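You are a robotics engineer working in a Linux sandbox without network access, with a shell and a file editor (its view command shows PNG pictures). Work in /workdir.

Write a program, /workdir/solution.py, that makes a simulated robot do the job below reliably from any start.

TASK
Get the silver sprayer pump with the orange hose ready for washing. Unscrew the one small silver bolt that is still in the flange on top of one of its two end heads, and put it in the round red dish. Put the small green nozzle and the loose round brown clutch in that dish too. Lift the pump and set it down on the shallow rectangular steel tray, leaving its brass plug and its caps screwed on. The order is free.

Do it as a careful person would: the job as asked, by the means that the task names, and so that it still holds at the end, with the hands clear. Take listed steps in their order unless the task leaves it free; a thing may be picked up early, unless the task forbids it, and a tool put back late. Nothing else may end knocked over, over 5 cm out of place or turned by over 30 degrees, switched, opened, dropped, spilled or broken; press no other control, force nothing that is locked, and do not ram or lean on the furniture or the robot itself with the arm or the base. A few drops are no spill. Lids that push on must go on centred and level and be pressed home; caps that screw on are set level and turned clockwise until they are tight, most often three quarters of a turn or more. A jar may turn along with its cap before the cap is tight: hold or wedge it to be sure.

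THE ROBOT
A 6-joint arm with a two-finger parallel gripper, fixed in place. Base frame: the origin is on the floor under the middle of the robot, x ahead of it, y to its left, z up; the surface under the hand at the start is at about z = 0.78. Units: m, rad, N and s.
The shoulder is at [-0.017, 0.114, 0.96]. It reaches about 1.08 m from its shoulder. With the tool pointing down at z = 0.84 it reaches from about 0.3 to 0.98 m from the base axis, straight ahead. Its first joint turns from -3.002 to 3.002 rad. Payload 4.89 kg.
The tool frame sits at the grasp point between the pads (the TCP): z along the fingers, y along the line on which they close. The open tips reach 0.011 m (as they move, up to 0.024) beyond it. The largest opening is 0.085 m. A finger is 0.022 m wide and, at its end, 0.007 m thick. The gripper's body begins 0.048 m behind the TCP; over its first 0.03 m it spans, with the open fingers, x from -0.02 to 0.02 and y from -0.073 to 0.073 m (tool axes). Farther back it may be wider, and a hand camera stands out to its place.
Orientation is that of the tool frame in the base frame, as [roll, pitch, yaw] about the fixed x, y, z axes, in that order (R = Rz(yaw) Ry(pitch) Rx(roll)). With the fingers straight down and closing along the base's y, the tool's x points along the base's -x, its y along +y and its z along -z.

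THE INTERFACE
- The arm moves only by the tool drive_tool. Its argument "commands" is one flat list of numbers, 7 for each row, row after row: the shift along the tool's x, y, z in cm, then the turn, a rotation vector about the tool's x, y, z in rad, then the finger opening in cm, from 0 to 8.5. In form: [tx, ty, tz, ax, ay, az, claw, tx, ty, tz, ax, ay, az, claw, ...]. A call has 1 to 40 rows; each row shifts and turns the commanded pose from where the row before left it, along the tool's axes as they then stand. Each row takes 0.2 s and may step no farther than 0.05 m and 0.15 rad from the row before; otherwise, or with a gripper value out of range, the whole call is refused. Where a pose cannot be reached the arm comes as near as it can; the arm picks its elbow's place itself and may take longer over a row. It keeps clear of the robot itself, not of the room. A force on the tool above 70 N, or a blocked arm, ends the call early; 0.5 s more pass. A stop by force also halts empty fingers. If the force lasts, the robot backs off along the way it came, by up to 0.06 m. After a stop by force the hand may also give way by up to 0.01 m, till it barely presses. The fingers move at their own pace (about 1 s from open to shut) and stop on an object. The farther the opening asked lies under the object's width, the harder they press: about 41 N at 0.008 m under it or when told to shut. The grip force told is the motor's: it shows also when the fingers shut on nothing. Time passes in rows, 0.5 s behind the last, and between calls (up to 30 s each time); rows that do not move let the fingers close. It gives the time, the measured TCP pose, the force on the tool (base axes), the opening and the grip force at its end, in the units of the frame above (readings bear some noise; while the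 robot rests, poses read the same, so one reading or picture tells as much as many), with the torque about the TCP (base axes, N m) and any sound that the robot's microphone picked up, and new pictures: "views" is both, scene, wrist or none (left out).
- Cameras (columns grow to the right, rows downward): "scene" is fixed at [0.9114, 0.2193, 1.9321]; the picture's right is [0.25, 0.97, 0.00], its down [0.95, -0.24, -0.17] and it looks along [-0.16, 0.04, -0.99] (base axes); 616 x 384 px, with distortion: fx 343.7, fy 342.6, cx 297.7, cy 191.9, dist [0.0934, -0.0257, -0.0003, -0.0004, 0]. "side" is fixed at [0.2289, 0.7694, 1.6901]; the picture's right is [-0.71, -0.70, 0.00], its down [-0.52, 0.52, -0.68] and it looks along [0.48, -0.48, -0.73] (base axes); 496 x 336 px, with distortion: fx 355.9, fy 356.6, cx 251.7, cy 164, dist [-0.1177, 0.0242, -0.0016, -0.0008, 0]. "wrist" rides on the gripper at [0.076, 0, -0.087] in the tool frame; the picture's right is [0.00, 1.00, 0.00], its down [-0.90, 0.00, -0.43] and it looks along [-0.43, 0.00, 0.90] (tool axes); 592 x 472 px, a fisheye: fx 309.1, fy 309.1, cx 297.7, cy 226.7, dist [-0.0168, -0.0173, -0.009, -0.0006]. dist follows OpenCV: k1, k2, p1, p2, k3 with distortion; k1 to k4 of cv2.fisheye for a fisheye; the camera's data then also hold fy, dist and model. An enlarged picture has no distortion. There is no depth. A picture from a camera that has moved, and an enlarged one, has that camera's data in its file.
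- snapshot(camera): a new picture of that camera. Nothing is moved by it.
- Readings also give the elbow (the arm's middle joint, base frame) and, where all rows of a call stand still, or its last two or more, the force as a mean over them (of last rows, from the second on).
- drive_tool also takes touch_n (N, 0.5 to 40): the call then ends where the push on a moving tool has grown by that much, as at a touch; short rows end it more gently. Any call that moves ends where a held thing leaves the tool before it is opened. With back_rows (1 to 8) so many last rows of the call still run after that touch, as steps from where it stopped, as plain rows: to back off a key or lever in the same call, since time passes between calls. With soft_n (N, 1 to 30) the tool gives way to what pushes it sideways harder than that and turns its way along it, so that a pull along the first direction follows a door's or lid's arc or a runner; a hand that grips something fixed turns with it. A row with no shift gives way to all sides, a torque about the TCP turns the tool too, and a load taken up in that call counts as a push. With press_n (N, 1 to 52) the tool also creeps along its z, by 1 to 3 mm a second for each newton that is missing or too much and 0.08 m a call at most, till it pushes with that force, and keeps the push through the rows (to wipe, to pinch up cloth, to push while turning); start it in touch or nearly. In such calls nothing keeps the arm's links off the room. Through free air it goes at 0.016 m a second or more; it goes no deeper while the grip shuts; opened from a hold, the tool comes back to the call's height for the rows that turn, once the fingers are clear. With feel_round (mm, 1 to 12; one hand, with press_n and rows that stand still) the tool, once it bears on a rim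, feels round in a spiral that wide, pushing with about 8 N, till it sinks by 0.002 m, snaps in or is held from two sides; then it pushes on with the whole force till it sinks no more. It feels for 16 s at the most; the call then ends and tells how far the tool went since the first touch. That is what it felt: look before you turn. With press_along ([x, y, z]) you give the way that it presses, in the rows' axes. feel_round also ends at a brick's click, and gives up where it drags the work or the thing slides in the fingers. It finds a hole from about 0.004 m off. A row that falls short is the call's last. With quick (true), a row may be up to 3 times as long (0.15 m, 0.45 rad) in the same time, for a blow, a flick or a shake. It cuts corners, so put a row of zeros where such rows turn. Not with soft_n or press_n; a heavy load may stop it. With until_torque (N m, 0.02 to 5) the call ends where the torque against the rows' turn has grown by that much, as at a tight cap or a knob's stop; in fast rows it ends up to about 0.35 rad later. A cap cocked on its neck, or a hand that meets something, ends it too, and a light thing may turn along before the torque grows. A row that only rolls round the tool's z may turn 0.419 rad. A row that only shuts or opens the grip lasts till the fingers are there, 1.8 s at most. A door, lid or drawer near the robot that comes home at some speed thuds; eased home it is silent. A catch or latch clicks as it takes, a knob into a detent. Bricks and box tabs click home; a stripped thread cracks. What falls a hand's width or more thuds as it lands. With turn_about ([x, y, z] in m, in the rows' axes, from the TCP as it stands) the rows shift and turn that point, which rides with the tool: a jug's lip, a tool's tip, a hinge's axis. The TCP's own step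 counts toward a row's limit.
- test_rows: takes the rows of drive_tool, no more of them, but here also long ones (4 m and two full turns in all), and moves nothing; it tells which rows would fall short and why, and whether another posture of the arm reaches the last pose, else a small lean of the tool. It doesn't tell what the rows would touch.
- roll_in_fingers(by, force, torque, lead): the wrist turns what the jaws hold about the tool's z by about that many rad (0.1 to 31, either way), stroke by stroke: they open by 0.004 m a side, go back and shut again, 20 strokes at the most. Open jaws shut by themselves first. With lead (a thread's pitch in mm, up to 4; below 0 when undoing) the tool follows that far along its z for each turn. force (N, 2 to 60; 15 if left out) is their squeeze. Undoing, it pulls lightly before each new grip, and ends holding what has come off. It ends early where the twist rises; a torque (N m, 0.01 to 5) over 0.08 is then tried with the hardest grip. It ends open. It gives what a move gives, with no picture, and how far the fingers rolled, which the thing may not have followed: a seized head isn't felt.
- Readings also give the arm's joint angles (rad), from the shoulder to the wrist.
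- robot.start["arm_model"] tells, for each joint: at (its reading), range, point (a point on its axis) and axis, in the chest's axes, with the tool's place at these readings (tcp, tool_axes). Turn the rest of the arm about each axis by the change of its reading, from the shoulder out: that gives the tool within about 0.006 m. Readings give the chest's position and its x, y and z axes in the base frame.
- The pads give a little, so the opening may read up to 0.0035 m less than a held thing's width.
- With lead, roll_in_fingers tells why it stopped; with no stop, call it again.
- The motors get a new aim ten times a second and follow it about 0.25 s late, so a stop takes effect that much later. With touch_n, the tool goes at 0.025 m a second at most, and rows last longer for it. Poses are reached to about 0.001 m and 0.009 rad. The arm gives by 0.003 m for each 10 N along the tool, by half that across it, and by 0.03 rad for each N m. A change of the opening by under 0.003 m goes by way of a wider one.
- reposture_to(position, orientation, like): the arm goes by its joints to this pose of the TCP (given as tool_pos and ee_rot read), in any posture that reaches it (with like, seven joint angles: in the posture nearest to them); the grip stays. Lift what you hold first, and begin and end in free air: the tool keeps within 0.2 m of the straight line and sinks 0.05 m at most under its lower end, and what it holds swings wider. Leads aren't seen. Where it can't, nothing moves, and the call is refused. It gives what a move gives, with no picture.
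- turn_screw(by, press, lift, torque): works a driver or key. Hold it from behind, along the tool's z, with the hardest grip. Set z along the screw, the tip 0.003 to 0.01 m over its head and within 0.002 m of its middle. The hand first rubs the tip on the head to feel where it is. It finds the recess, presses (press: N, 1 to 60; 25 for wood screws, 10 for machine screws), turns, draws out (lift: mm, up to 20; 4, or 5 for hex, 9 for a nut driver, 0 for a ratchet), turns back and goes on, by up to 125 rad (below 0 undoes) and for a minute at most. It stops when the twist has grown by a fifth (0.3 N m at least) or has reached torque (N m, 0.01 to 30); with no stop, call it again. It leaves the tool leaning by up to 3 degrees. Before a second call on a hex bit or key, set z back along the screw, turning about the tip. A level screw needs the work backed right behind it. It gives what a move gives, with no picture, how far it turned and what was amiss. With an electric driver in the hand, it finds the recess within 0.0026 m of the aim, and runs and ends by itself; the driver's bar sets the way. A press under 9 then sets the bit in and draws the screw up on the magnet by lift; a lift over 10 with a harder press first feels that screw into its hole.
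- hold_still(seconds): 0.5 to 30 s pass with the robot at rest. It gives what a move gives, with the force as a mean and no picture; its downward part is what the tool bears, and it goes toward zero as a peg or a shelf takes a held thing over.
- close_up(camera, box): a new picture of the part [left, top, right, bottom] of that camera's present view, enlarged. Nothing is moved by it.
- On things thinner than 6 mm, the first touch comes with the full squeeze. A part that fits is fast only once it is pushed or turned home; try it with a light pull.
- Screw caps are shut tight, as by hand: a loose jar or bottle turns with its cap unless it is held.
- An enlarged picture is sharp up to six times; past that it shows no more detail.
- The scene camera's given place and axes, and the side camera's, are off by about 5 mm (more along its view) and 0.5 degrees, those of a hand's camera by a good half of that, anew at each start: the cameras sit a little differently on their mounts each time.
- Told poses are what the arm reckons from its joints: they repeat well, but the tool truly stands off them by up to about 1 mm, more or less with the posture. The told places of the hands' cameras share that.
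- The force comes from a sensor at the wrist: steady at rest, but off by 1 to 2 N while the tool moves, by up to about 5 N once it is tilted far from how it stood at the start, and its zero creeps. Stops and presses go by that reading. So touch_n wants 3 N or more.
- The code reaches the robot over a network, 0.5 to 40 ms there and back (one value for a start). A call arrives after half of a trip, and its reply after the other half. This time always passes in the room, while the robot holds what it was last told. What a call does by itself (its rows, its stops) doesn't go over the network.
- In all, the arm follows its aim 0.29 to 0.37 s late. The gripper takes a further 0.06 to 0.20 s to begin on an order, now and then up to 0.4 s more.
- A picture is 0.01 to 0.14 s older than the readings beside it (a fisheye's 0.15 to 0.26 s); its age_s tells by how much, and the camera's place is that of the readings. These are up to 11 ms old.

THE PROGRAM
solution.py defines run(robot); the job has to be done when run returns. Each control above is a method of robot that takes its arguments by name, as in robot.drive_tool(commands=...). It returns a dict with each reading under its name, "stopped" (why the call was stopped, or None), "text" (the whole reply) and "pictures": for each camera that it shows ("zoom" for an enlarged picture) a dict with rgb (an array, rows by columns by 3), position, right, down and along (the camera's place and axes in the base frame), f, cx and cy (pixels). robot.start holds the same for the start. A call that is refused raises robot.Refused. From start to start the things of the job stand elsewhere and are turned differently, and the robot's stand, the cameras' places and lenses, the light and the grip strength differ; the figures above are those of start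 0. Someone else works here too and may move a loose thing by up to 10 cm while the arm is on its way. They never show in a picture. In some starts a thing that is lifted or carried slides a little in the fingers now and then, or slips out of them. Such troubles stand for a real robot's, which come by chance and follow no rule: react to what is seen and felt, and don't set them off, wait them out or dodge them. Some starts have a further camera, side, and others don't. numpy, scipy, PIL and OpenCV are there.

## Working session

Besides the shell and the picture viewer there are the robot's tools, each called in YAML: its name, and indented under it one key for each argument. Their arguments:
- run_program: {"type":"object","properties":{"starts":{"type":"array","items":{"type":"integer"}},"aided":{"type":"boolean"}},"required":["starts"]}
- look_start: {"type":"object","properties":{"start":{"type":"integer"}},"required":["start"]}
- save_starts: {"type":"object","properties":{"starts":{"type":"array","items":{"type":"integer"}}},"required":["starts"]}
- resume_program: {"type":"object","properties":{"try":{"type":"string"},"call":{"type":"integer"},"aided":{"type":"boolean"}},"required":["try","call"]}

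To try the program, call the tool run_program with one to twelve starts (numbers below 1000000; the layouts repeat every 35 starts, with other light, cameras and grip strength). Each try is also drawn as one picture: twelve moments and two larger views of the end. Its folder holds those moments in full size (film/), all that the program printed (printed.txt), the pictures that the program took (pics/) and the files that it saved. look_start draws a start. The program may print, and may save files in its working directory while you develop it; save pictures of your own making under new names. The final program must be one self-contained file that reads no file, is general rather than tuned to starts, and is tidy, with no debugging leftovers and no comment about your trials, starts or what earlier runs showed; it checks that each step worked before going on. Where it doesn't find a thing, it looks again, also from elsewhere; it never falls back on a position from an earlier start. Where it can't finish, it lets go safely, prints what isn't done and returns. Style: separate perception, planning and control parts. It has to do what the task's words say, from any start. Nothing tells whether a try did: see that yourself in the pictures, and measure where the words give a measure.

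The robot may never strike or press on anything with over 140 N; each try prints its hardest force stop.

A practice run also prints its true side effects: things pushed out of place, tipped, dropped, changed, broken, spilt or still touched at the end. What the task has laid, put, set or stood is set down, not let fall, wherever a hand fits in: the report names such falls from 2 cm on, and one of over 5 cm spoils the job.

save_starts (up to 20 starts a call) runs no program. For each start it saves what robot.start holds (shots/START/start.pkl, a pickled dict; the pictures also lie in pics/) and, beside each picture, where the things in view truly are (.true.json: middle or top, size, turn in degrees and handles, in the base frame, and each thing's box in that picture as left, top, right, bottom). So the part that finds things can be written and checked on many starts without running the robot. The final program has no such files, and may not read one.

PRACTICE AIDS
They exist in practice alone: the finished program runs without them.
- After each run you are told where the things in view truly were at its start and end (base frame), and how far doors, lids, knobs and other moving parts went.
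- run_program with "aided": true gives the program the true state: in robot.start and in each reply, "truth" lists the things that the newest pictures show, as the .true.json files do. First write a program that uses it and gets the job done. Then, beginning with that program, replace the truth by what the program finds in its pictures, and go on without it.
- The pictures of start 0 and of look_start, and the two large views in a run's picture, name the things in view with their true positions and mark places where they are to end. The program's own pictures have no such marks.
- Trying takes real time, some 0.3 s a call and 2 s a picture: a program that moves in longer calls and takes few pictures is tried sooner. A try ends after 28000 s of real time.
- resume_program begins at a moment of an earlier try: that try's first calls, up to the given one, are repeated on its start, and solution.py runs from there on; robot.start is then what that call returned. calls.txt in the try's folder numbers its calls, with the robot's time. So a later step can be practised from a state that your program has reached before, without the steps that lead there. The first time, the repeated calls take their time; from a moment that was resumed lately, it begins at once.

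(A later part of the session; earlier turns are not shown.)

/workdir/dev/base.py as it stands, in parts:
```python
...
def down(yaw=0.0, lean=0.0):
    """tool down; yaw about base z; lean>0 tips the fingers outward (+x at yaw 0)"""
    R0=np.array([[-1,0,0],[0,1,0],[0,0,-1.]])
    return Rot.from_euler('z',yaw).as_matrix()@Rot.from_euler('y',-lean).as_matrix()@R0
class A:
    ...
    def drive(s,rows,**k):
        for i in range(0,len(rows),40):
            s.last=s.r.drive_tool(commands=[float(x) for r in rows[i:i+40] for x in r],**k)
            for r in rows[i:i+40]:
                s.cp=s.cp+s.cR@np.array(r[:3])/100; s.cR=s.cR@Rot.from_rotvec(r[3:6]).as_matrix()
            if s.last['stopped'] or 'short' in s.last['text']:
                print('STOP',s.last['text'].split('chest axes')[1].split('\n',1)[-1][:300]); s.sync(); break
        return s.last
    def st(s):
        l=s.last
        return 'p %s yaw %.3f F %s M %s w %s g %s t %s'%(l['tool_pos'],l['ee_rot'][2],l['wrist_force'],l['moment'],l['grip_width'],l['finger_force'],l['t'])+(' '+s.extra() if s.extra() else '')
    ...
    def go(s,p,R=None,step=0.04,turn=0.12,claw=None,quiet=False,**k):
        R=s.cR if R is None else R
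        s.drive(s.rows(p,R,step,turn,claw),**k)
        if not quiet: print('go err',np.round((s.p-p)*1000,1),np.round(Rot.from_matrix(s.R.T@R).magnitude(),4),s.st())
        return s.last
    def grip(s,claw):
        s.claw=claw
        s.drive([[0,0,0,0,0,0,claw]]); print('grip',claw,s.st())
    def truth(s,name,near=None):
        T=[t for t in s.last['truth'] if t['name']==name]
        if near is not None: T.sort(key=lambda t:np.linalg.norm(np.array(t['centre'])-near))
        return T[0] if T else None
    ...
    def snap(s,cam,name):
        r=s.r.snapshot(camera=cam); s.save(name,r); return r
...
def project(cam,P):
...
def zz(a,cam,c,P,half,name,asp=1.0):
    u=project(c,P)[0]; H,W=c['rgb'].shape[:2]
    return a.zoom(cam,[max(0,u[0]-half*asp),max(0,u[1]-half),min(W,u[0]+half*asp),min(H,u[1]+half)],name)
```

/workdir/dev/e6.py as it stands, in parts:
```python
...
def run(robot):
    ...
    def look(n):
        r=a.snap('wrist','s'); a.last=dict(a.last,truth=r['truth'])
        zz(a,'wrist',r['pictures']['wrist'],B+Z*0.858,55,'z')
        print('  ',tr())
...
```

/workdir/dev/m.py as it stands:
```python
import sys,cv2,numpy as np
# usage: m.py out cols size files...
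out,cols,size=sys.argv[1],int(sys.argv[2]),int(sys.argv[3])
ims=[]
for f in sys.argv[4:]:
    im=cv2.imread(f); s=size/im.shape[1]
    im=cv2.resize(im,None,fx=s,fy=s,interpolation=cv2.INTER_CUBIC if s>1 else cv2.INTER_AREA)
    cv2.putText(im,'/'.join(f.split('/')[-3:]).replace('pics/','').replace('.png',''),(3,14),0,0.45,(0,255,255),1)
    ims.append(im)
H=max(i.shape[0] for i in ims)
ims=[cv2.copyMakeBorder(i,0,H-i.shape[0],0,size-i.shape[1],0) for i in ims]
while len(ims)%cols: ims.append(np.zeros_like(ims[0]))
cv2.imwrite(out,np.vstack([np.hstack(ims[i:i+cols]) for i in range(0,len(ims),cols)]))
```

run_program:
  starts: [0]
  aided: true

```text
start 0: the program ran to its end; ended at 351 s after 96 calls; force stops 0; side effects: head bolt is still touched; picture: runs/009_start0/film.png
truly, at the start (base frame, m): red tank lid middle [0.989, 0.058, 0.794], turned 54.0 degrees; sprayer pump middle [0.77, 0.525, 0.825], turned -82.0 degrees; steel parts tray middle [0.45, 0.28, 0.791], turned -90.0 degrees; loose clutch middle [0.646, 0.37, 0.785], turned -90.0 degrees; short T-spanner middle [0.544, 0.56, 0.786], turned 18.0 degrees; clutch drum middle [0.693, 0.514, 0.825], turned to 0.0 degrees (shut 0.0, open 360.0); clutch rotor middle [0.425, 0.725, 0.84], turned to -0.0 degrees (shut 0.0, open 360.0); stripped engine middle [0.451, 0.747, 0.844], turned -90.0 degrees
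truly, at the end (base frame, m): green nozzle middle [0.644, 0.41, 0.784], turned -158.0 degrees; red tank lid middle [0.989, 0.058, 0.794], turned 54.0 degrees; right head's rear bolt hole middle [0.843, 0.412, 0.85], turned -82.0 degrees; sprayer pump middle [0.77, 0.524, 0.825], turned -82.0 degrees; steel parts tray middle [0.45, 0.28, 0.791], turned -90.0 degrees; loose clutch middle [0.646, 0.37, 0.785], turned -90.0 degrees; head bolt middle [0.844, 0.412, 0.859], turned -76.0 degrees; grease cup middle [0.775, 0.43, 0.833], turned 98.0 degrees; drain plug middle [0.823, 0.531, 0.865], turned -82.0 degrees; oil cap middle [0.857, 0.536, 0.829], turned -82.0 degrees; 10 mm spanner middle [0.729, 0.382, 0.783], turned -92.0 degrees; clutch drum middle [0.694, 0.514, 0.825], turned to 0.0 degrees (shut 0.0, open 360.0); chain sprocket middle [0.81, 0.568, 0.782], turned -90.0 degrees; stop wire middle [1.027, 0.332, 0.785]; grease cup middle [0.75, 0.616, 0.833], turned 98.0 degrees; primer bulb middle [1.07, 0.349, 0.873], slid to -0.0 (shut 0.0, open 0.006)
truly, parts that move: clutch drum turns from 0 (shut) to 360 (open) degrees: 0 at the start, 0 to 0 on the way, 0 at the end; clutch rotor turns from 0 (shut) to 360 (open) degrees: -0 at the start, -0 to -0 on the way, -0 at the end; primer bulb slides from 0 (shut) to 6 (open) mm: -0 at the start, -0 to -0 on the way, -0 at the end; choke lever turns from 0 (shut) to 60 (open) degrees: 0 at the start, 0 to 0 on the way, 0 at the end; starter handle slides from 0 (shut) to 450 (open) mm: -0 at the start, -0 to -0 on the way, -0 at the end
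413, 0.859] 16.0 0 [0.85, 0.867] pump [0.77, 0.524, 0.825] -82.0 0
stopped in row 1: the held thing left the tool; the commanded pose is now the measured one
66 p [0.8436, 0.413, 0.8912] yaw -2.501 F [-1.0, 0.3, 0.4] M [-0.05, -0.14, 0.0] w 0.0 g 32.8 t 321.8 stopped in row 1: the held bolt [0.843, 0.413, 0.859] 16.0 0 [0.85, 0.867] pump [0.77, 0.524, 0.825] -82.0 0
67 p [0.8436, 0.4129, 0.8912] yaw -2.503 F [-0.3, 0.4, 0.1] M [-0.05, -0.05, 0.01] w 0.0 g 30.6 t 327.1 bolt [0.843, 0.413, 0.859] 73.0 0 [0.85, 0.867] pump [0.77, 0.524, 0.825] -82.0 0
stopped in row 2: the held thing left the tool; the commanded pose is now the measured one
68 p [0.8436, 0.4129, 0.8912] yaw -2.503 F [-0.6, 0.6, 0.3] M [-0.08, -0.07, -0.01] w 0.0 g 31.0 t 328.0 stopped in row 2: the h bolt [0.843, 0.413, 0.859] 73.0 0 [0.85, 0.868] pump [0.77, 0.524, 0.825] -82.0 0
69 p [0.8435, 0.4133, 0.8912] yaw -2.501 F [-0.8, 0.6, -0.3] M [-0.09, -0.1, 0.0] w 0.0 g 33.1 t 333.4 bolt [0.843, 0.413, 0.859] 127.0 0 [0.85, 0.867] pump [0.77, 0.524, 0.825] -82.0 0
stopped in row 1: the held thing left the tool; the commanded pose is now the measured one
70 p [0.8435, 0.4133, 0.8912] yaw -2.501 F [-1.0, 0.8, -0.7] M [-0.11, -0.14, -0.01] w 0.0 g 32.2 t 334.1 stopped in row 1: the  bolt [0.843, 0.413, 0.859] 127.0 0 [0.85, 0.867] pump [0.77, 0.524, 0.825] -82.0 0
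stopped in row 15: the held thing left the tool; the commanded pose is now the measured one
71 p [0.8433, 0.4132, 0.8912] yaw -2.503 F [-0.9, 0.7, 0.2] M [-0.12, -0.11, 0.0] w 0.0 g 32.8 t 338.9 stopped in row 15: the he bolt [0.843, 0.413, 0.859] 180.0 0 [0.85, 0.867] pump [0.77, 0.524, 0.825] -82.0 0
   bolt [0.843, 0.413, 0.859] 180.0 0 [0.85, 0.867] pump [0.77, 0.524, 0.825] -82.0 0
72 p [0.8431, 0.4133, 0.8914] yaw -2.504 F [-1.7, 0.5, 0.0] M [-0.07, -0.24, 0.0] w 0.0 g 30.4 t 344.4 bolt [0.843, 0.413, 0.859] -125.0 0 [0.85, 0.867] pump [0.77, 0.524, 0.825] -82.0 0
stopped in row 2: the held thing left the tool; the commanded pose is now the measured one
73 p [0.8432, 0.4132, 0.8914] yaw -2.504 F [-1.3, 0.8, 0.2] M [-0.11, -0.19, 0.0] w 0.0 g 31.1 t 345.2 stopped in row 2: the hel bolt [0.843, 0.413, 0.859] -125.0 0 [0.85, 0.868] pump [0.77, 0.524, 0.825] -82.0 0
74 p [0.8434, 0.413, 0.8914] yaw -2.506 F [-1.3, 0.6, -0.1] M [-0.08, -0.19, 0.01] w 0.0 g 30.7 t 350.6 bolt [0.844, 0.412, 0.859] -76.0 0 [0.85, 0.868] pump [0.77, 0.524, 0.825] -82.0 0
   bolt [0.844, 0.412, 0.859] -76.0 0 [0.85, 0.867] pump [0.77, 0.524, 0.825] -82.0 0
```

```bash
cd /workdir; D=$(ls -d runs/* | tail -1); cat $D/printed.txt | sed 's/pump.*//; s/M \[[^]]*\]//' | cut -c1-300 | head -64 | awk 'NR<12 || NR%2==0';  python3 dev/m.py v/a.png 5 330 $D/pics/*zoom.png
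```

```text
go err [ 0.  -0.4 -0.1] 0.0042 p [0.846, 0.4116, 0.9499] yaw 2.759 F [0.4, 0.6, 0.2]  w 0.0172 g 0.1 t 3.4
go err [-0.2 -0.2  0. ] 0.0042 p [0.8458, 0.4118, 0.9] yaw 2.759 F [-0.2, 0.0, 0.0]  w 0.0172 g 0.1 t 4.5
   bolt [0.843, 0.413, 0.853] -82.0 0 [0.844, 0.861] 
go err [-0.1 -0.2  0.1] 0.0055 p [0.8459, 0.4118, 0.8813] yaw 2.759 F [-0.6, 0.1, 0.2]  w 0.0172 g 0.1 t 6.7
   bolt [0.843, 0.413, 0.853] -82.0 0 [0.844, 0.861] 
0 p [0.8455, 0.415, 0.8817] yaw -2.482 F [0.1, -0.8, -2.8]  w 0.0101 g 40.5 t 9.7 bolt [0.843, 0.413, 0.853] -24.0 0 [0.844, 0.862] 
1 p [0.8455, 0.415, 0.8816] yaw -2.482 F [-1.2, 1.3, -2.9]  w 0.0101 g 41.3 t 14.7 bolt [0.843, 0.413, 0.853] 36.0 0 [0.844, 0.862] 
2 p [0.8455, 0.415, 0.8822] yaw -2.482 F [-2.0, 2.3, -2.5]  w 0.0101 g 40.9 t 19.6 bolt [0.843, 0.413, 0.853] 97.0 0 [0.845, 0.862] 
3 p [0.8455, 0.4148, 0.8826] yaw -2.480 F [-0.5, 0.0, -3.0]  w 0.0101 g 40.9 t 24.9 bolt [0.843, 0.413, 0.853] 157.0 0 [0.845, 0.862] 
4 p [0.8455, 0.4147, 0.8826] yaw -2.482 F [-0.2, 0.1, -2.4]  w 0.0101 g 40.3 t 30.0 bolt [0.843, 0.413, 0.854] -143.0 0 [0.845, 0.862] 
5 p [0.8457, 0.4148, 0.8829] yaw -2.480 F [-1.4, 1.3, -2.8]  w 0.0101 g 41.3 t 35.0 bolt [0.843, 0.413, 0.854] -83.0 0 [0.845, 0.863] 
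6 p [0.8456, 0.415, 0.8827] yaw -2.475 F [1.5, 2.4, -1.9]  w 0.0101 g 40.4 t 39.9 bolt [0.843, 0.413, 0.854] -23.0 0 [0.845, 0.863] 
8 p [0.8456, 0.4148, 0.883] yaw -2.479 F [-0.8, 1.0, -3.1]  w 0.0101 g 40.8 t 50.1 bolt [0.843, 0.413, 0.854] 98.0 0 [0.846, 0.863] 
10 p [0.8453, 0.4146, 0.8838] yaw -2.478 F [-0.7, 0.4, -3.1]  w 0.0101 g 40.6 t 60.0 bolt [0.843, 0.413, 0.855] -143.0 0 [0.846, 0.863] 
   bolt [0.843, 0.413, 0.855] -82.0 0 [0.846, 0.864] 
13 p [0.8454, 0.4146, 0.884] yaw -2.476 F [-2.0, 0.0, -3.2]  w 0.0101 g 40.4 t 75.0 bolt [0.843, 0.413, 0.855] 38.0 0 [0.846, 0.864] 
15 p [0.8453, 0.4145, 0.8843] yaw -2.478 F [-1.5, -0.2, -2.6]  w 0.0101 g 40.4 t 85.3 bolt [0.843, 0.413, 0.855] 158.0 0 [0.847, 0.864] 
17 p [0.8456, 0.4147, 0.8847] yaw -2.478 F [-0.2, -0.4, -1.9]  w 0.0101 g 40.9 t 95.5 bolt [0.843, 0.413, 0.856] -83.0 0 [0.847, 0.865] 
19 p [0.8454, 0.4147, 0.8855] yaw -2.479 F [-0.7, 0.8, -2.0]  w 0.0101 g 40.2 t 105.4 bolt [0.843, 0.413, 0.856] 37.0 0 [0.847, 0.865] 
21 p [0.8454, 0.4147, 0.886] yaw -2.480 F [-0.9, 1.0, -3.2]  w 0.0101 g 41.2 t 115.4 bolt [0.843, 0.413, 0.856] 157.0 0 [0.848, 0.865] 
23 p [0.8455, 0.4149, 0.8866] yaw -2.484 F [-1.0, 0.7, -2.6]  w 0.0101 g 40.9 t 125.3 bolt [0.843, 0.413, 0.857] -83.0 0 [0.848, 0.866] 
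24 p [0.8454, 0.4148, 0.8863] yaw -2.482 F [-1.1, 1.2, -6.1]  w 0.0101 g 41.3 t 130.3 bolt [0.843, 0.413, 0.857] -23.0 0 [0.848, 0.866] 
26 p [0.8453, 0.4148, 0.8869] yaw -2.482 F [-1.3, -0.2, -3.3]  w 0.0101 g 40.6 t 140.8 bolt [0.843, 0.413, 0.857] 97.0 0 [0.849, 0.866] 
28 p [0.8456, 0.4146, 0.8873] yaw -2.482 F [-0.9, 1.1, -2.3]  w 0.0101 g 40.0 t 150.8 bolt [0.843, 0.413, 0.858] -143.0 0 [0.849, 0.866] 
30 p [0.8457, 0.4144, 0.887] yaw -2.480 F [-1.4, 1.1, -5.6]  w 0.0101 g 40.8 t 161.0 bolt [0.843, 0.413, 0.858] -23.0 0 [0.849, 0.867] 
32 p [0.8456, 0.4144, 0.8878] yaw -2.478 F [-1.0, 0.5, -2.9]  w 0.0101 g 40.5 t 171.1 bolt [0.843, 0.413, 0.858] 98.0 0 [0.85, 0.867] 
34 p [0.8455, 0.4145, 0.8883] yaw -2.479 F [-0.8, -0.4, -2.1]  w 0.0101 g 41.3 t 181.3 bolt [0.843, 0.413, 0.859] -143.0 0 [0.85, 0.867] 
   bolt [0.843, 0.413, 0.859] -83.0 0 [0.85, 0.868] 
37 p [0.8453, 0.4144, 0.8899] yaw -2.477 F [0.5, 0.0, -0.4]  w 0.0101 g 41.0 t 196.4 bolt [0.844, 0.413, 0.86] 38.0 0 [0.851, 0.869] 
39 p [0.8455, 0.4146, 0.8908] yaw -2.478 F [-1.4, 0.3, -0.2]  w 0.0101 g 40.8 t 206.4 bolt [0.844, 0.413, 0.861] 158.0 0 [0.852, 0.87] 
41 p [0.8452, 0.4146, 0.8913] yaw -2.478 F [-0.4, 1.0, 1.0]  w 0.0101 g 41.0 t 216.5 bolt [0.843, 0.413, 0.861] -82.0 0 [0.852, 0.869] 
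42 p [0.8457, 0.4147, 0.8914] yaw -2.480 F [-0.6, 0.2, 0.4]  w 0.0 g 29.7 t 221.5 stopped in row 16: the he bolt [0.843, 0.412, 0.859] -24.0 0 [0.85, 0.867] 
43 p [0.8452, 0.4147, 0.8914] yaw -2.482 F [0.3, -0.2, -0.3]  w 0.0 g 32.8 t 226.4 stopped in row 16: the h bolt [0.843, 0.413, 0.859] 38.0 0 [0.85, 0.868] 
stopped in row 2: the held thing left the tool; the commanded pose is now the measured one
stopped in row 15: the held thing left the tool; the commanded pose is now the measured one
stopped in row 15: the held thing left the tool; the commanded pose is now the measured one
   bolt [0.844, 0.413, 0.859] -145.0 0 [0.85, 0.867] 
stopped in row 1: the held thing left the tool; the commanded pose is now the measured one
```

```bash
cd /workdir; D=$(ls -d runs/* | tail -1); cat $D/printed.txt | sed 's/pump.*//; s/M \[[^]]*\]//' | cut -c1-300 | sed -n 41,53p; sed -n 45,60p $D/calls.txt
```

```text
33 p [0.8454, 0.4146, 0.8879] yaw -2.482 F [-0.6, -0.6, -4.9]  w 0.0101 g 41.0 t 176.0 bolt [0.843, 0.413, 0.859] 157.0 0 [0.85, 0.867] 
34 p [0.8455, 0.4145, 0.8883] yaw -2.479 F [-0.8, -0.4, -2.1]  w 0.0101 g 41.3 t 181.3 bolt [0.843, 0.413, 0.859] -143.0 0 [0.85, 0.867] 
35 p [0.8455, 0.4145, 0.8882] yaw -2.479 F [-1.3, 0.4, -5.3]  w 0.0101 g 40.6 t 186.3 bolt [0.843, 0.413, 0.859] -83.0 0 [0.85, 0.868] 
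   bolt [0.843, 0.413, 0.859] -83.0 0 [0.85, 0.868] 
36 p [0.8453, 0.4144, 0.8897] yaw -2.482 F [-0.5, 0.2, -0.1]  w 0.0101 g 40.8 t 191.3 bolt [0.843, 0.413, 0.86] -23.0 0 [0.852, 0.869] 
37 p [0.8453, 0.4144, 0.8899] yaw -2.477 F [0.5, 0.0, -0.4]  w 0.0101 g 41.0 t 196.4 bolt [0.844, 0.413, 0.86] 38.0 0 [0.851, 0.869] 
38 p [0.8454, 0.4146, 0.8902] yaw -2.478 F [-0.3, -0.2, 0.2]  w 0.0101 g 41.0 t 201.5 bolt [0.844, 0.413, 0.86] 98.0 0 [0.852, 0.869] 
39 p [0.8455, 0.4146, 0.8908] yaw -2.478 F [-1.4, 0.3, -0.2]  w 0.0101 g 40.8 t 206.4 bolt [0.844, 0.413, 0.861] 158.0 0 [0.852, 0.87] 
40 p [0.8456, 0.4147, 0.8909] yaw -2.482 F [-0.6, -0.2, -0.2]  w 0.0101 g 41.1 t 211.4 bolt [0.844, 0.413, 0.861] -142.0 0 [0.852, 0.869] 
41 p [0.8452, 0.4146, 0.8913] yaw -2.478 F [-0.4, 1.0, 1.0]  w 0.0101 g 41.0 t 216.5 bolt [0.843, 0.413, 0.861] -82.0 0 [0.852, 0.869] 
stopped in row 16: the held thing left the tool; the commanded pose is now the measured one
42 p [0.8457, 0.4147, 0.8914] yaw -2.480 F [-0.6, 0.2, 0.4]  w 0.0 g 29.7 t 221.5 stopped in row 16: the he bolt [0.843, 0.412, 0.859] -24.0 0 [0.85, 0.867] 
stopped in row 16: the held thing left the tool; the commanded pose is now the measured one
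45 176.0 s drive_tool
46 181.3 s drive_tool
47 186.3 s drive_tool
48 186.3 s snapshot
49 186.3 s close_up
50 191.3 s drive_tool
51 196.4 s drive_tool
52 201.5 s drive_tool
53 206.4 s drive_tool
54 211.4 s drive_tool
55 216.5 s drive_tool
56 221.5 s drive_tool
57 226.4 s drive_tool
58 231.7 s drive_tool
59 232.7 s drive_tool
60 237.4 s drive_tool
```

View /workdir/v/a.png

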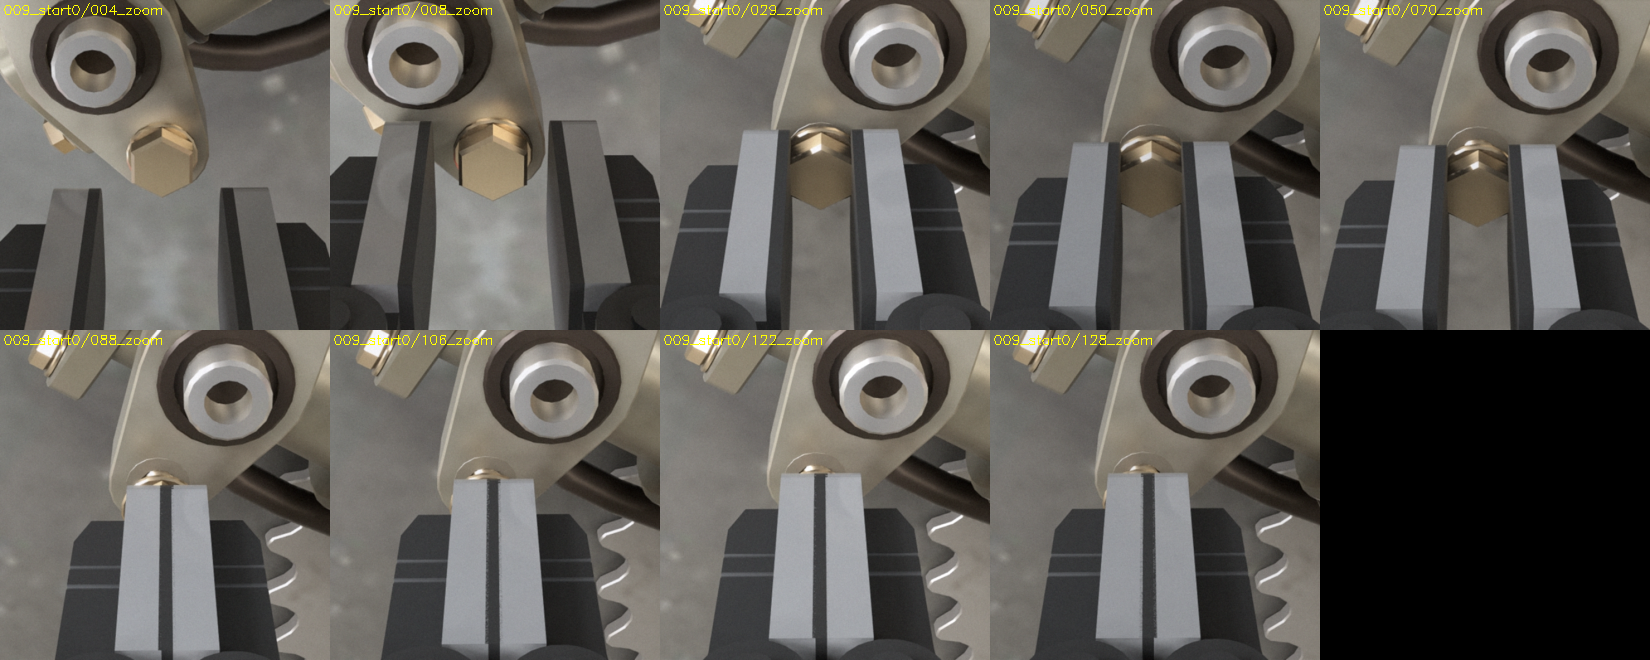

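```bash
cd /workdir; cat > dev/ortho.py <<'E'
exec(open('dev/base.py').read())
def load(f,k='zoom'): return pickle.load(open(f,'rb'))['pictures'][k]
def ortho(c,O,ex,ey,rx,ry,res=0.0003,grid=0.01):
    xs=np.arange(rx[0],rx[1],res);ys=np.arange(ry[0],ry[1],res)
    X,Y=np.meshgrid(xs,ys); P=O+X[...,None]*ex+Y[...,None]*ey
    uv=project(c,P.reshape(-1,3)).reshape(*X.shape,2).astype(np.float32)
    im=cv2.remap(c['rgb'][...,::-1].copy(),uv[...,0],uv[...,1],cv2.INTER_CUBIC)
    if grid:
        o=im.copy()
        for g in np.arange(np.ceil(rx[0]/grid),rx[1]/grid):
            x=int((g*grid-rx[0])/res); cv2.line(o,(x,0),(x,len(ys)),(0,255,255) if g%5==0 else (255,200,0),1); cv2.putText(im,'%d'%round(g*grid*1000),(x-10,12),0,0.35,(0,255,255),1)
        for g in np.arange(np.ceil(ry[0]/grid),ry[1]/grid):
            y=int((g*grid-ry[0])/res); cv2.line(o,(0,y),(len(xs),y),(0,255,255) if g%5==0 else (255,200,0),1); cv2.putText(im,'%d'%round(g*grid*1000),(0,y+4),0,0.35,(0,255,255),1)
        im=cv2.addWeighted(im,0.75,o,0.25,0)
    return im
O=np.array([0.805,0.5305,0]);u=np.array([0.990,0.139,0]);v=np.array([-0.139,0.990,0]);Z=np.array([0,0,1.])
E
python3 - <<'E'
exec(open('/workdir/dev/ortho.py').read())
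a=ortho(load('runs/003_start0/w1z.pkl'),O+Z*0.86,v,u,(-0.16,0.16),(-0.14,0.07))
b=ortho(load('runs/003_start0/z_pump.pkl'),O+Z*0.84,v,u,(-0.16,0.16),(-0.14,0.07))
cv2.imwrite('v/a.png',np.vstack([a,b]))
E
```

```text
(no output)
```

View /workdir/v/a.png

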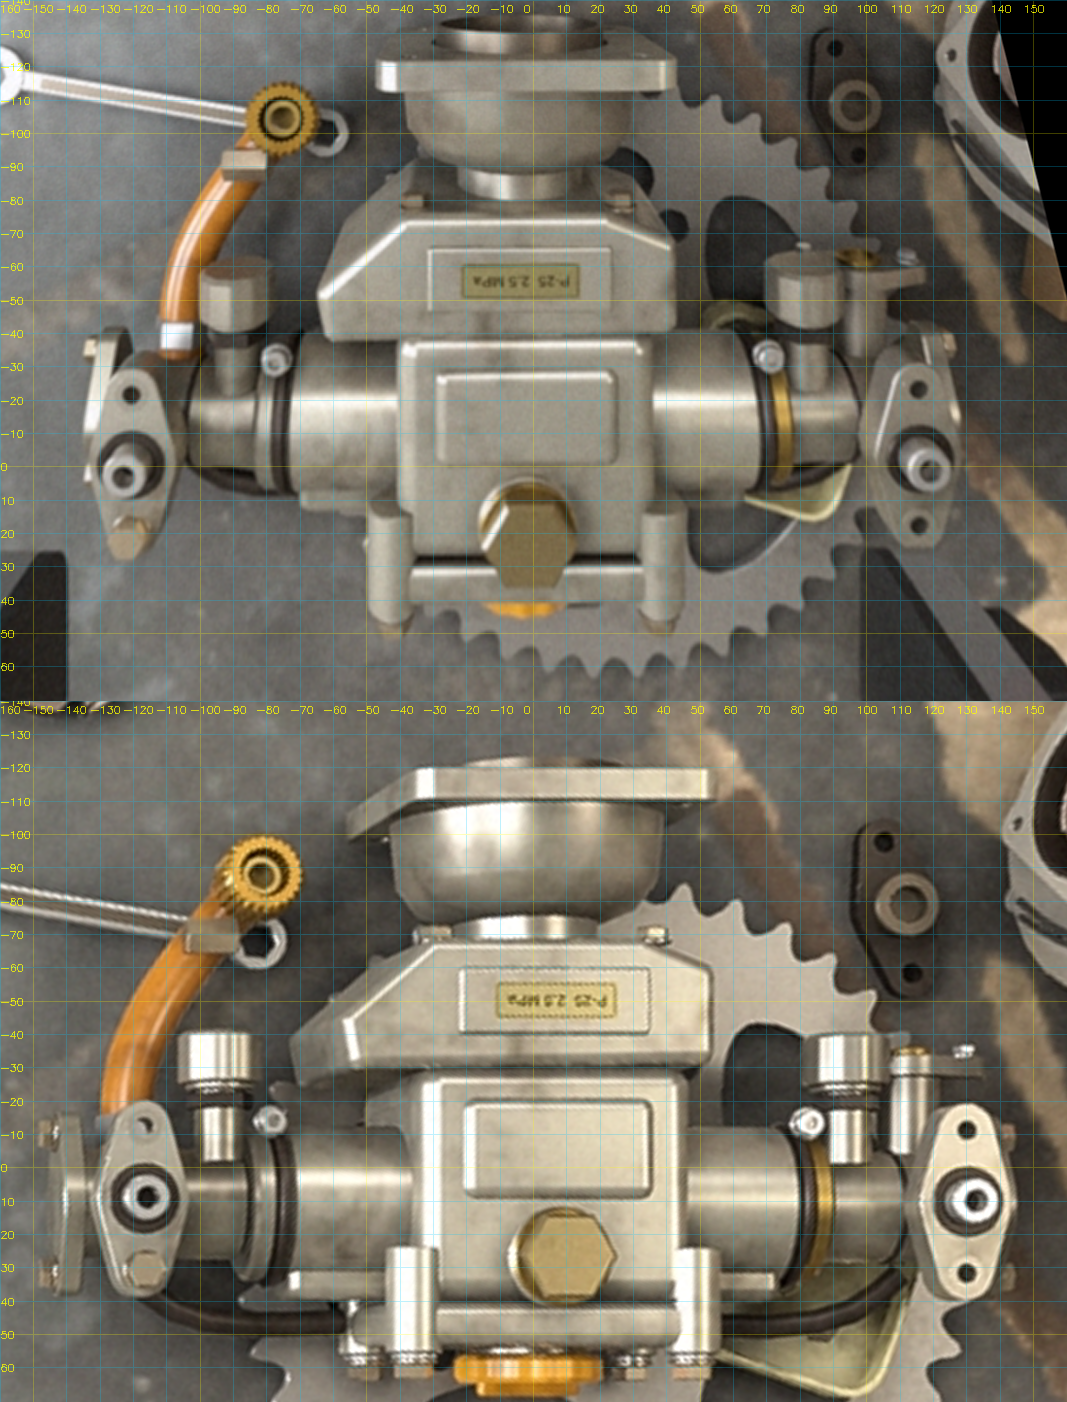

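```bash
cd /workdir; cat > dev/e7.py <<'E'
Z=np.array([0,0,1.])
def run(robot):
    a=A(robot)
    O=np.array([0.805,0.5305,0]);u=np.array([0.990,0.139,0]);v=np.array([-0.139,0.990,0])
    def tr():
        p=a.truth('sprayer pump');t=a.truth('steel parts tray')
        return 'pump %s %s %s %s tray %s %s %s'%(p['centre'],p['yaw'],p['tilt'],p['foot_top_z'],t['centre'],t['yaw'],t['tilt'])
    def hold():
        a.last=robot.hold_still(seconds=1.0); print('hold',a.st(),tr())
    G=O-u*0.023; R=down(0.14)
    a.go(G+Z*0.93,R,claw=8.5); hold()
    a.go(G+Z*0.88,R); a.snap('wrist','s')
    a.go(G+Z*0.85,R,step=0.002,touch_n=4)
    a.go(a.cp+Z*0.0045,R); a.snap('wrist','s')
    a.grip(0); hold()
    a.go(a.cp+Z*0.012,R,step=0.002); hold()
    a.go(a.cp+Z*0.035,R,step=0.005); hold(); a.snap('wrist','s'); a.snap('side','s')
    a.go(a.cp-v*0.08-u*0.02,R,step=0.01); hold()
    T=np.array([0.45+0.015,0.28,a.cp[2]])
    a.go(T,down(0),step=0.015); hold()
    for i in range(16):
        a.go(a.cp-Z*0.004,step=0.002,quiet=True); hold()
        if a.last['wrist_force'][2]>2: break
    c=a.snap('side','s')['pictures']['side']; zz(a,'side',c,T-Z*0.05,70,'z',1.5)
    a.grip(8.5); hold()
    a.go(a.cp+Z*0.15); hold()
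    c=a.snap('wrist','s'); 
    c=a.snap('side','s')['pictures']['side']; zz(a,'side',c,T-Z*0.05,70,'z',1.5)
E
cat dev/base.py dev/e7.py > solution.py
```

```text
(no output)
```

run_program:
  starts: [0]
  aided: true

```text
start 0: the program ran to its end; ended at 73 s after 50 calls; force stops 0; side effects: none; picture: runs/010_start0/film.png
truly, at the start (base frame, m): red tank lid middle [0.989, 0.058, 0.794], turned 54.0 degrees; sprayer pump middle [0.77, 0.525, 0.825], turned -82.0 degrees; steel parts tray middle [0.45, 0.28, 0.791], turned -90.0 degrees; loose clutch middle [0.646, 0.37, 0.785], turned -90.0 degrees; short T-spanner middle [0.544, 0.56, 0.786], turned 18.0 degrees; clutch drum middle [0.693, 0.514, 0.825], turned to 0.0 degrees (shut 0.0, open 360.0); clutch rotor middle [0.425, 0.725, 0.84], turned to -0.0 degrees (shut 0.0, open 360.0); stripped engine middle [0.451, 0.747, 0.844], turned -90.0 degrees
truly, at the end (base frame, m): green nozzle middle [0.644, 0.41, 0.784], turned -158.0 degrees; red tank lid middle [0.989, 0.058, 0.794], turned 54.0 degrees; sprayer pump middle [0.454, 0.279, 0.84], turned -90.0 degrees; steel parts tray middle [0.45, 0.28, 0.791], turned -90.0 degrees; loose clutch middle [0.646, 0.37, 0.785], turned -90.0 degrees; drain plug middle [0.507, 0.279, 0.881], turned -90.0 degrees; oil cap middle [0.542, 0.279, 0.845], turned -90.0 degrees; grease cup middle [0.446, 0.373, 0.848], turned 90.0 degrees; grease cup middle [0.446, 0.185, 0.848], turned 90.0 degrees; head bolt middle [0.511, 0.158, 0.868], turned -90.0 degrees; clutch drum middle [0.377, 0.279, 0.84], turned to -0.0 degrees (shut 0.0, open 360.0); small screwdriver middle [0.595, 0.099, 0.786], turned 162.0 degrees; 10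 mm spanner middle [0.729, 0.382, 0.783], turned -92.0 degrees; short T-spanner middle [0.544, 0.56, 0.786], turned 18.0 degrees; blue rag middle [0.72, 0.117, 0.793]; 4.5 mm T-handle hex key middle [0.666, 0.018, 0.785], turned -80.0 degrees
truly, parts that move: clutch drum turns from 0 (shut) to 360 (open) degrees: 0 at the start, 0 to 0 on the way, -0 at the end; clutch rotor turns from 0 (shut) to 360 (open) degrees: -0 at the start, -0 to -0 on the way, 0 at the end; primer bulb slides from 0 (shut) to 6 (open) mm: -0 at the start, -0 to -0 on the way, -0 at the end
 0.8993] yaw -3.135 F [-0.1, 0.1, -22.1] M [0.05, -0.06, 0.0] w 0.0788 g 39.9 t 40.2 pump [0.454, 0.28, 0.864] -90.0 0 [0.818, 0.91] tray [0.45, 0.28, 0.791] -90.0 0
hold p [0.4668, 0.2795, 0.8961] yaw -3.135 F [-0.1, 0.2, -23.0] M [0.03, -0.05, 0.02] w 0.0788 g 40.2 t 43.1 pump [0.454, 0.28, 0.861] -90.0 1 [0.814, 0.907] tray [0.45, 0.28, 0.791] -90.0 0
hold p [0.4662, 0.2793, 0.8922] yaw -3.135 F [0.2, 0.0, -22.5] M [0.08, -0.03, 0.03] w 0.0788 g 39.7 t 45.9 pump [0.453, 0.28, 0.857] -90.0 1 [0.81, 0.903] tray [0.45, 0.28, 0.791] -90.0 0
hold p [0.4666, 0.2797, 0.8882] yaw -3.135 F [0.1, -0.4, -21.9] M [0.12, -0.05, 0.02] w 0.0788 g 40.0 t 48.8 pump [0.454, 0.28, 0.853] -90.0 1 [0.806, 0.899] tray [0.45, 0.28, 0.791] -90.0 0
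hold p [0.4665, 0.2789, 0.8844] yaw -3.135 F [-0.4, 0.2, -22.2] M [0.04, -0.1, 0.01] w 0.0788 g 39.6 t 51.6 pump [0.454, 0.279, 0.849] -90.0 1 [0.803, 0.895] tray [0.45, 0.28, 0.791] -90.0 0
hold p [0.4668, 0.2792, 0.8801] yaw -3.135 F [0.8, 0.3, -22.7] M [0.02, 0.04, 0.01] w 0.0788 g 40.3 t 54.5 pump [0.454, 0.28, 0.845] -90.0 1 [0.798, 0.891] tray [0.45, 0.28, 0.791] -90.0 0
hold p [0.467, 0.2794, 0.8767] yaw -3.133 F [-0.9, -0.5, -21.2] M [0.12, -0.13, 0.02] w 0.0788 g 40.4 t 57.4 pump [0.454, 0.28, 0.841] -90.0 0 [0.795, 0.888] tray [0.45, 0.28, 0.791] -90.0 0
hold p [0.4669, 0.2792, 0.8763] yaw -3.135 F [-1.8, -0.4, -10.8] M [0.32, -0.4, 0.0] w 0.0788 g 40.2 t 60.2 pump [0.455, 0.28, 0.841] -90.0 1 [0.795, 0.887] tray [0.45, 0.28, 0.791] -90.0 0
hold p [0.467, 0.2792, 0.8762] yaw -3.135 F [-1.5, -0.7, 1.8] M [0.43, -0.27, 0.03] w 0.0788 g 40.0 t 63.1 pump [0.455, 0.28, 0.841] -90.0 1 [0.795, 0.886] tray [0.45, 0.28, 0.791] -90.0 0
hold p [0.4672, 0.2792, 0.876] yaw -3.135 F [-1.9, 0.4, 10.7] M [0.17, 0.23, -0.14] w 0.0788 g 40.6 t 65.9 pump [0.455, 0.28, 0.841] -90.0 0 [0.795, 0.886] tray [0.45, 0.28, 0.791] -90.0 0
grip 8.5 p [0.4665, 0.2791, 0.8762] yaw -3.135 F [-0.2, 0.7, -0.4] M [-0.09, -0.03, 0.0] w 0.0853 g 0.0 t 68.0
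hold p [0.4665, 0.2791, 0.8763] yaw -3.135 F [-0.4, 0.2, -0.7] M [-0.03, -0.05, 0.0] w 0.0853 g 0.1 t 69.5 pump [0.454, 0.279, 0.84] -90.0 0 [0.795, 0.886] tray [0.45, 0.28, 0.791] -90.0 0
go err [ 0.4 -0.6  1.4] 0.0074 p [0.4654, 0.2794, 1.0147] yaw -3.135 F [-0.6, 0.0, 0.4] M [0.01, -0.07, -0.01] w 0.0853 g 0.0 t 71.0
hold p [0.4654, 0.2795, 1.0145] yaw -3.135 F [-0.3, -0.1, -0.3] M [0.01, -0.05, -0.01] w 0.0853 g 0.1 t 72.6 pump [0.454, 0.279, 0.84] -90.0 0 [0.795, 0.886] tray [0.45, 0.28, 0.791] -90.0 0
```

```bash
cd /workdir; D=$(ls -d runs/* | tail -1); cat $D/printed.txt | cut -c1-260 | head -24;  python3 dev/m.py v/a.png 4 460 $(ls $D/pics/*.png | grep -v 000_)
```

```text
go err [-0.1 -0.7 -0.1] 0.0048 p [0.7821, 0.5266, 0.9299] yaw -3.005 F [-0.3, 0.3, -0.8] M [-0.06, -0.06, 0.0] w 0.0853 g 0.1 t 3.0
hold p [0.7823, 0.5267, 0.9301] yaw -3.005 F [-0.4, 0.1, 0.1] M [-0.03, -0.05, 0.0] w 0.0853 g 0.1 t 4.5 pump [0.77, 0.525, 0.825] -82.0 0 [0.78, 0.87] tray [0.45, 0.28, 0.791] -90.0 0
go err [-0.2 -0.4  0.5] 0.0048 p [0.782, 0.5269, 0.8805] yaw -3.005 F [0.2, 0.3, 0.0] M [-0.04, 0.03, 0.0] w 0.0853 g 0.1 t 5.6
STOP stopped in row 16: the force on the tool changed by as much as was asked; the commanded pose now lies on the row's line, as far along as the tool got
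go err [-0.3 -0.3  5.8] 0.0058 p [0.7819, 0.527, 0.8558] yaw -3.005 F [-1.3, -0.3, 0.4] M [0.04, -0.08, 0.03] w 0.0853 g 0.3 t 9.4 stopped in row 16: the force on the tool changed by as much as was asked; the commanded pose now lies on the row's line, as far a
go err [-0.1 -0.2 -0.4] 0.0068 p [0.7818, 0.5268, 0.8599] yaw -2.997 F [0.1, 0.6, 0.2] M [-0.09, 0.01, -0.01] w 0.0853 g 0.0 t 10.3
grip 0 p [0.7821, 0.5267, 0.8603] yaw -2.996 F [-2.7, -5.7, 0.5] M [0.06, -0.17, -0.01] w 0.0792 g 40.8 t 12.4
hold p [0.7821, 0.5268, 0.8603] yaw -2.996 F [-1.8, -4.9, 0.8] M [0.33, -0.15, -0.14] w 0.0792 g 40.3 t 13.9 pump [0.77, 0.526, 0.825] -82.0 0 [0.78, 0.87] tray [0.45, 0.28, 0.791] -90.0 0
go err [ 1.   0.7 -7.7] 0.0077 p [0.7829, 0.5277, 0.8646] yaw -2.996 F [-0.3, 0.0, -22.3] M [0.06, -0.09, -0.01] w 0.0788 g 40.6 t 16.0
hold p [0.7829, 0.5277, 0.8649] yaw -2.996 F [-0.1, 0.1, -22.4] M [0.04, -0.04, -0.01] w 0.0788 g 40.0 t 17.6 pump [0.771, 0.526, 0.83] -82.0 0 [0.785, 0.875] tray [0.45, 0.28, 0.791] -90.0 0
go err [0.3 0.9 0.6] 0.0077 p [0.7822, 0.5279, 0.9079] yaw -2.996 F [-0.6, 0.2, -22.4] M [0.04, -0.13, 0.0] w 0.0788 g 39.9 t 20.8
hold p [0.7824, 0.5277, 0.9076] yaw -2.996 F [0.0, 0.6, -22.4] M [-0.01, -0.03, -0.01] w 0.0788 g 40.2 t 22.4 pump [0.77, 0.526, 0.872] -82.0 0 [0.827, 0.917] tray [0.45, 0.28, 0.791] -90.0 0
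go err [-0.2 -0.4  1. ] 0.0077 p [0.773, 0.4446, 0.9083] yaw -2.996 F [0.2, 0.2, -22.5] M [0.03, -0.01, 0.0] w 0.0788 g 40.6 t 25.0
hold p [0.7735, 0.445, 0.9078] yaw -2.996 F [-0.5, 0.2, -22.2] M [0.03, -0.09, 0.0] w 0.0788 g 39.8 t 26.5 pump [0.761, 0.444, 0.872] -82.0 0 [0.827, 0.918] tray [0.45, 0.28, 0.791] -90.0 0
go err [ 1.1 -0.4 -0.2] 0.0095 p [0.4661, 0.2796, 0.9071] yaw -3.135 F [-0.2, 0.1, -22.2] M [0.05, -0.08, 0.0] w 0.0788 g 40.1 t 33.0
hold p [0.4661, 0.2796, 0.9071] yaw -3.135 F [-0.1, 0.2, -22.2] M [0.04, -0.05, 0.01] w 0.0788 g 39.4 t 34.5 pump [0.453, 0.28, 0.872] -90.0 0 [0.826, 0.918] tray [0.45, 0.28, 0.791] -90.0 0
hold p [0.4661, 0.2795, 0.9037] yaw -3.135 F [0.4, -0.2, -22.2] M [0.1, 0.01, 0.0] w 0.0788 g 40.0 t 37.4 pump [0.454, 0.28, 0.868] -90.0 0 [0.822, 0.915] tray [0.45, 0.28, 0.791] -90.0 0
hold p [0.4666, 0.2795, 0.8993] yaw -3.135 F [-0.1, 0.1, -22.1] M [0.05, -0.06, 0.0] w 0.0788 g 39.9 t 40.2 pump [0.454, 0.28, 0.864] -90.0 0 [0.818, 0.91] tray [0.45, 0.28, 0.791] -90.0 0
hold p [0.4668, 0.2795, 0.8961] yaw -3.135 F [-0.1, 0.2, -23.0] M [0.03, -0.05, 0.02] w 0.0788 g 40.2 t 43.1 pump [0.454, 0.28, 0.861] -90.0 1 [0.814, 0.907] tray [0.45, 0.28, 0.791] -90.0 0
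hold p [0.4662, 0.2793, 0.8922] yaw -3.135 F [0.2, 0.0, -22.5] M [0.08, -0.03, 0.03] w 0.0788 g 39.7 t 45.9 pump [0.453, 0.28, 0.857] -90.0 1 [0.81, 0.903] tray [0.45, 0.28, 0.791] -90.0 0
hold p [0.4666, 0.2797, 0.8882] yaw -3.135 F [0.1, -0.4, -21.9] M [0.12, -0.05, 0.02] w 0.0788 g 40.0 t 48.8 pump [0.454, 0.28, 0.853] -90.0 1 [0.806, 0.899] tray [0.45, 0.28, 0.791] -90.0 0
hold p [0.4665, 0.2789, 0.8844] yaw -3.135 F [-0.4, 0.2, -22.2] M [0.04, -0.1, 0.01] w 0.0788 g 39.6 t 51.6 pump [0.454, 0.279, 0.849] -90.0 1 [0.803, 0.895] tray [0.45, 0.28, 0.791] -90.0 0
hold p [0.4668, 0.2792, 0.8801] yaw -3.135 F [0.8, 0.3, -22.7] M [0.02, 0.04, 0.01] w 0.0788 g 40.3 t 54.5 pump [0.454, 0.28, 0.845] -90.0 1 [0.798, 0.891] tray [0.45, 0.28, 0.791] -90.0 0
hold p [0.467, 0.2794, 0.8767] yaw -3.133 F [-0.9, -0.5, -21.2] M [0.12, -0.13, 0.02] w 0.0788 g 40.4 t 57.4 pump [0.454, 0.28, 0.841] -90.0 0 [0.795, 0.888] tray [0.45, 0.28, 0.791] -90.0 0
```

View /workdir/v/a.png

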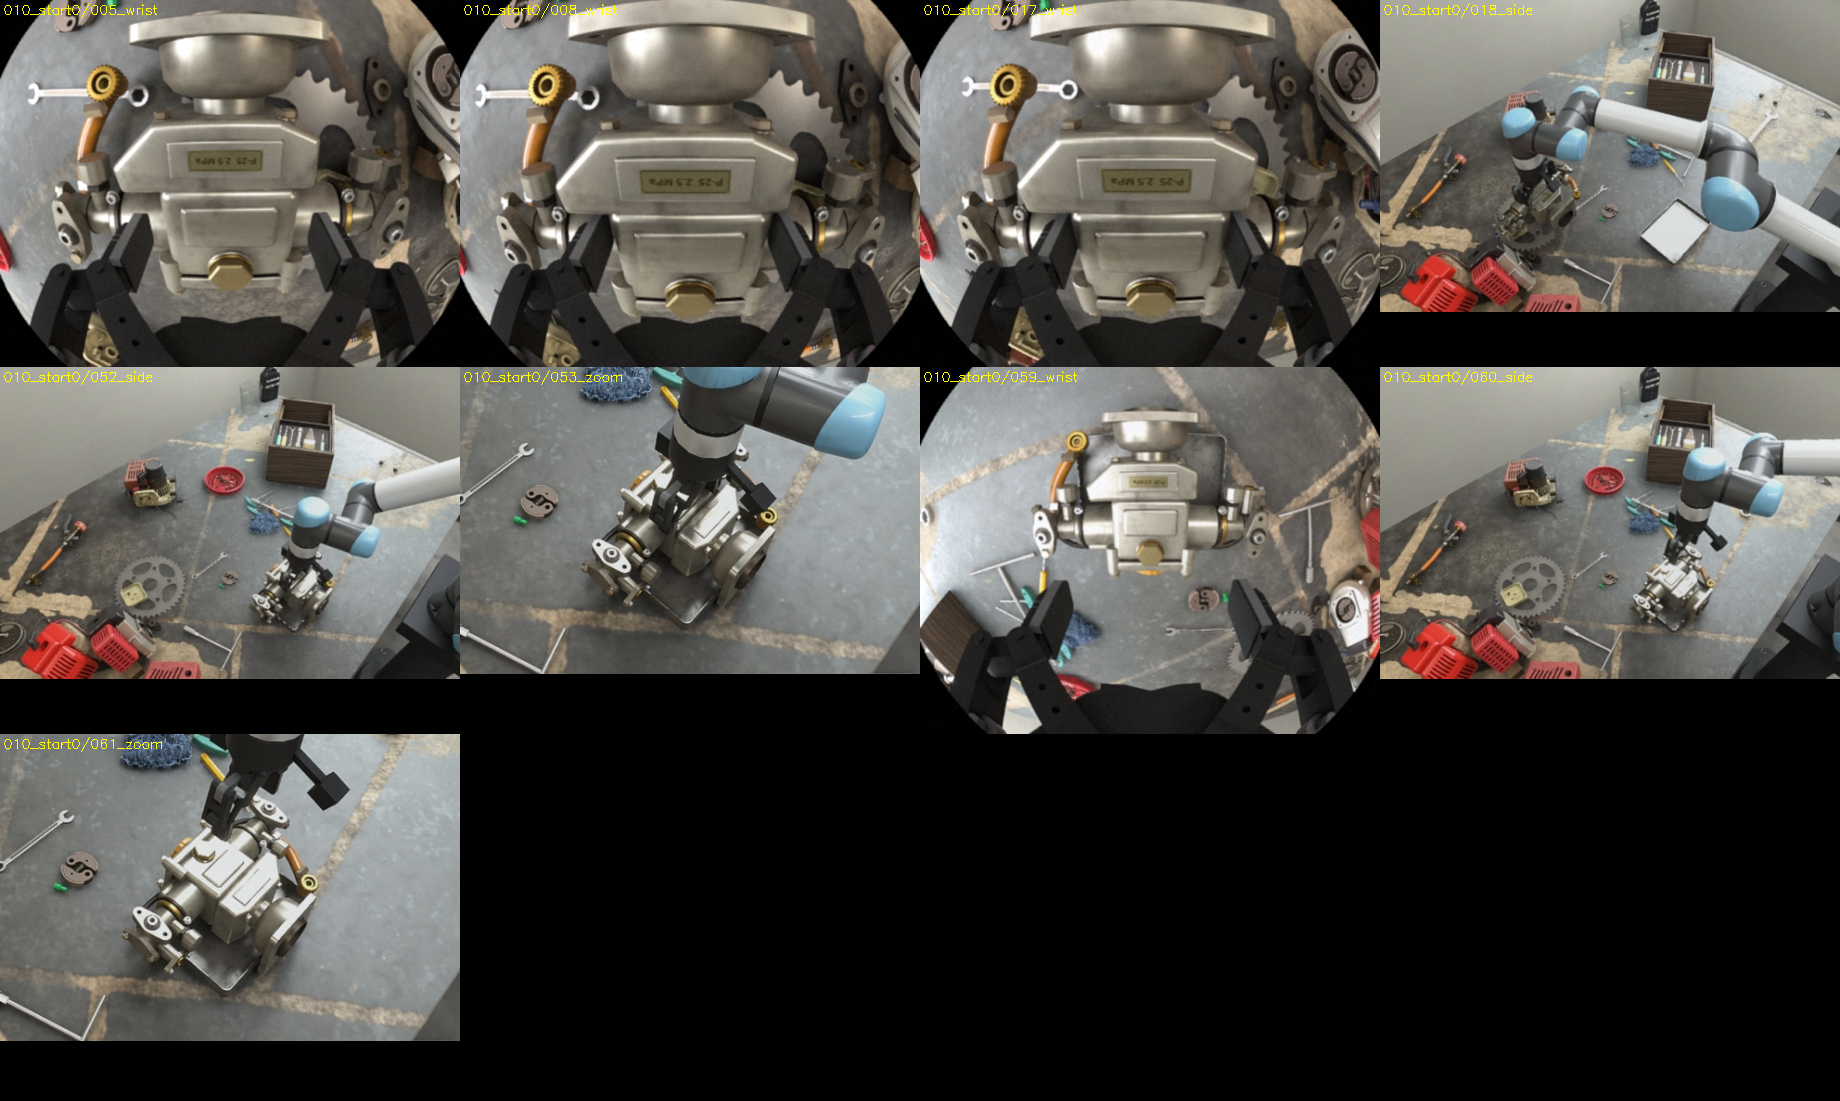

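```bash
cd /workdir; sed -n 14,24p runs/010_start0/calls.txt; cat > dev/e8.py <<'E'
Z=np.array([0,0,1.])
def run(robot):
    a=A(robot); a.claw=0
    def tr():
        p=a.truth('sprayer pump');t=a.truth('steel parts tray')
        return 'pump %s %s %s %s tray %s %s %s'%(p['centre'],p['yaw'],p['tilt'],p['foot_top_z'],t['centre'],t['yaw'],t['tilt'])
    C=np.array([0.45,0.28,0])
    for yaw,offs in [(0,[(0,0),(0.005,0),(0.025,0),(0.035,0),(-0.015,0)]),(np.pi/2,[(0,0),(0.006,0),(0.012,0),(0.018,0),(0.024,0),(0.012,0.008),(0.012,-0.008)])]:
        R=down(yaw); u=-R[:,0]; v=R[:,1]
        for du,dv in offs:
            P=C+u*du+v*dv
            a.go(P+Z*0.895,R,step=0.02,quiet=True)
            a.drive([[0,0,0.2,0,0,0,0]]*20,touch_n=5)
            print(round(yaw,2),du,dv,a.st()[:100],tr())
            a.go(P+Z*0.895,R,step=0.02,quiet=True)
    a.go([0.5,0.2,1.15],down(np.pi/2,0.0),step=0.02)
    c=a.snap('side','s')['pictures']['side']; zz(a,'side',c,a.p-Z*0.04,80,'z',1.5)
E
cat dev/base.py dev/e8.py > solution.py
```

```text
14 22.4 s snapshot
15 22.4 s snapshot
16 25.0 s drive_tool
17 26.5 s hold_still
18 33.0 s drive_tool
19 34.5 s hold_still
20 35.8 s drive_tool
21 37.4 s hold_still
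22 38.7 s drive_tool
23 40.2 s hold_still
24 41.5 s drive_tool
```

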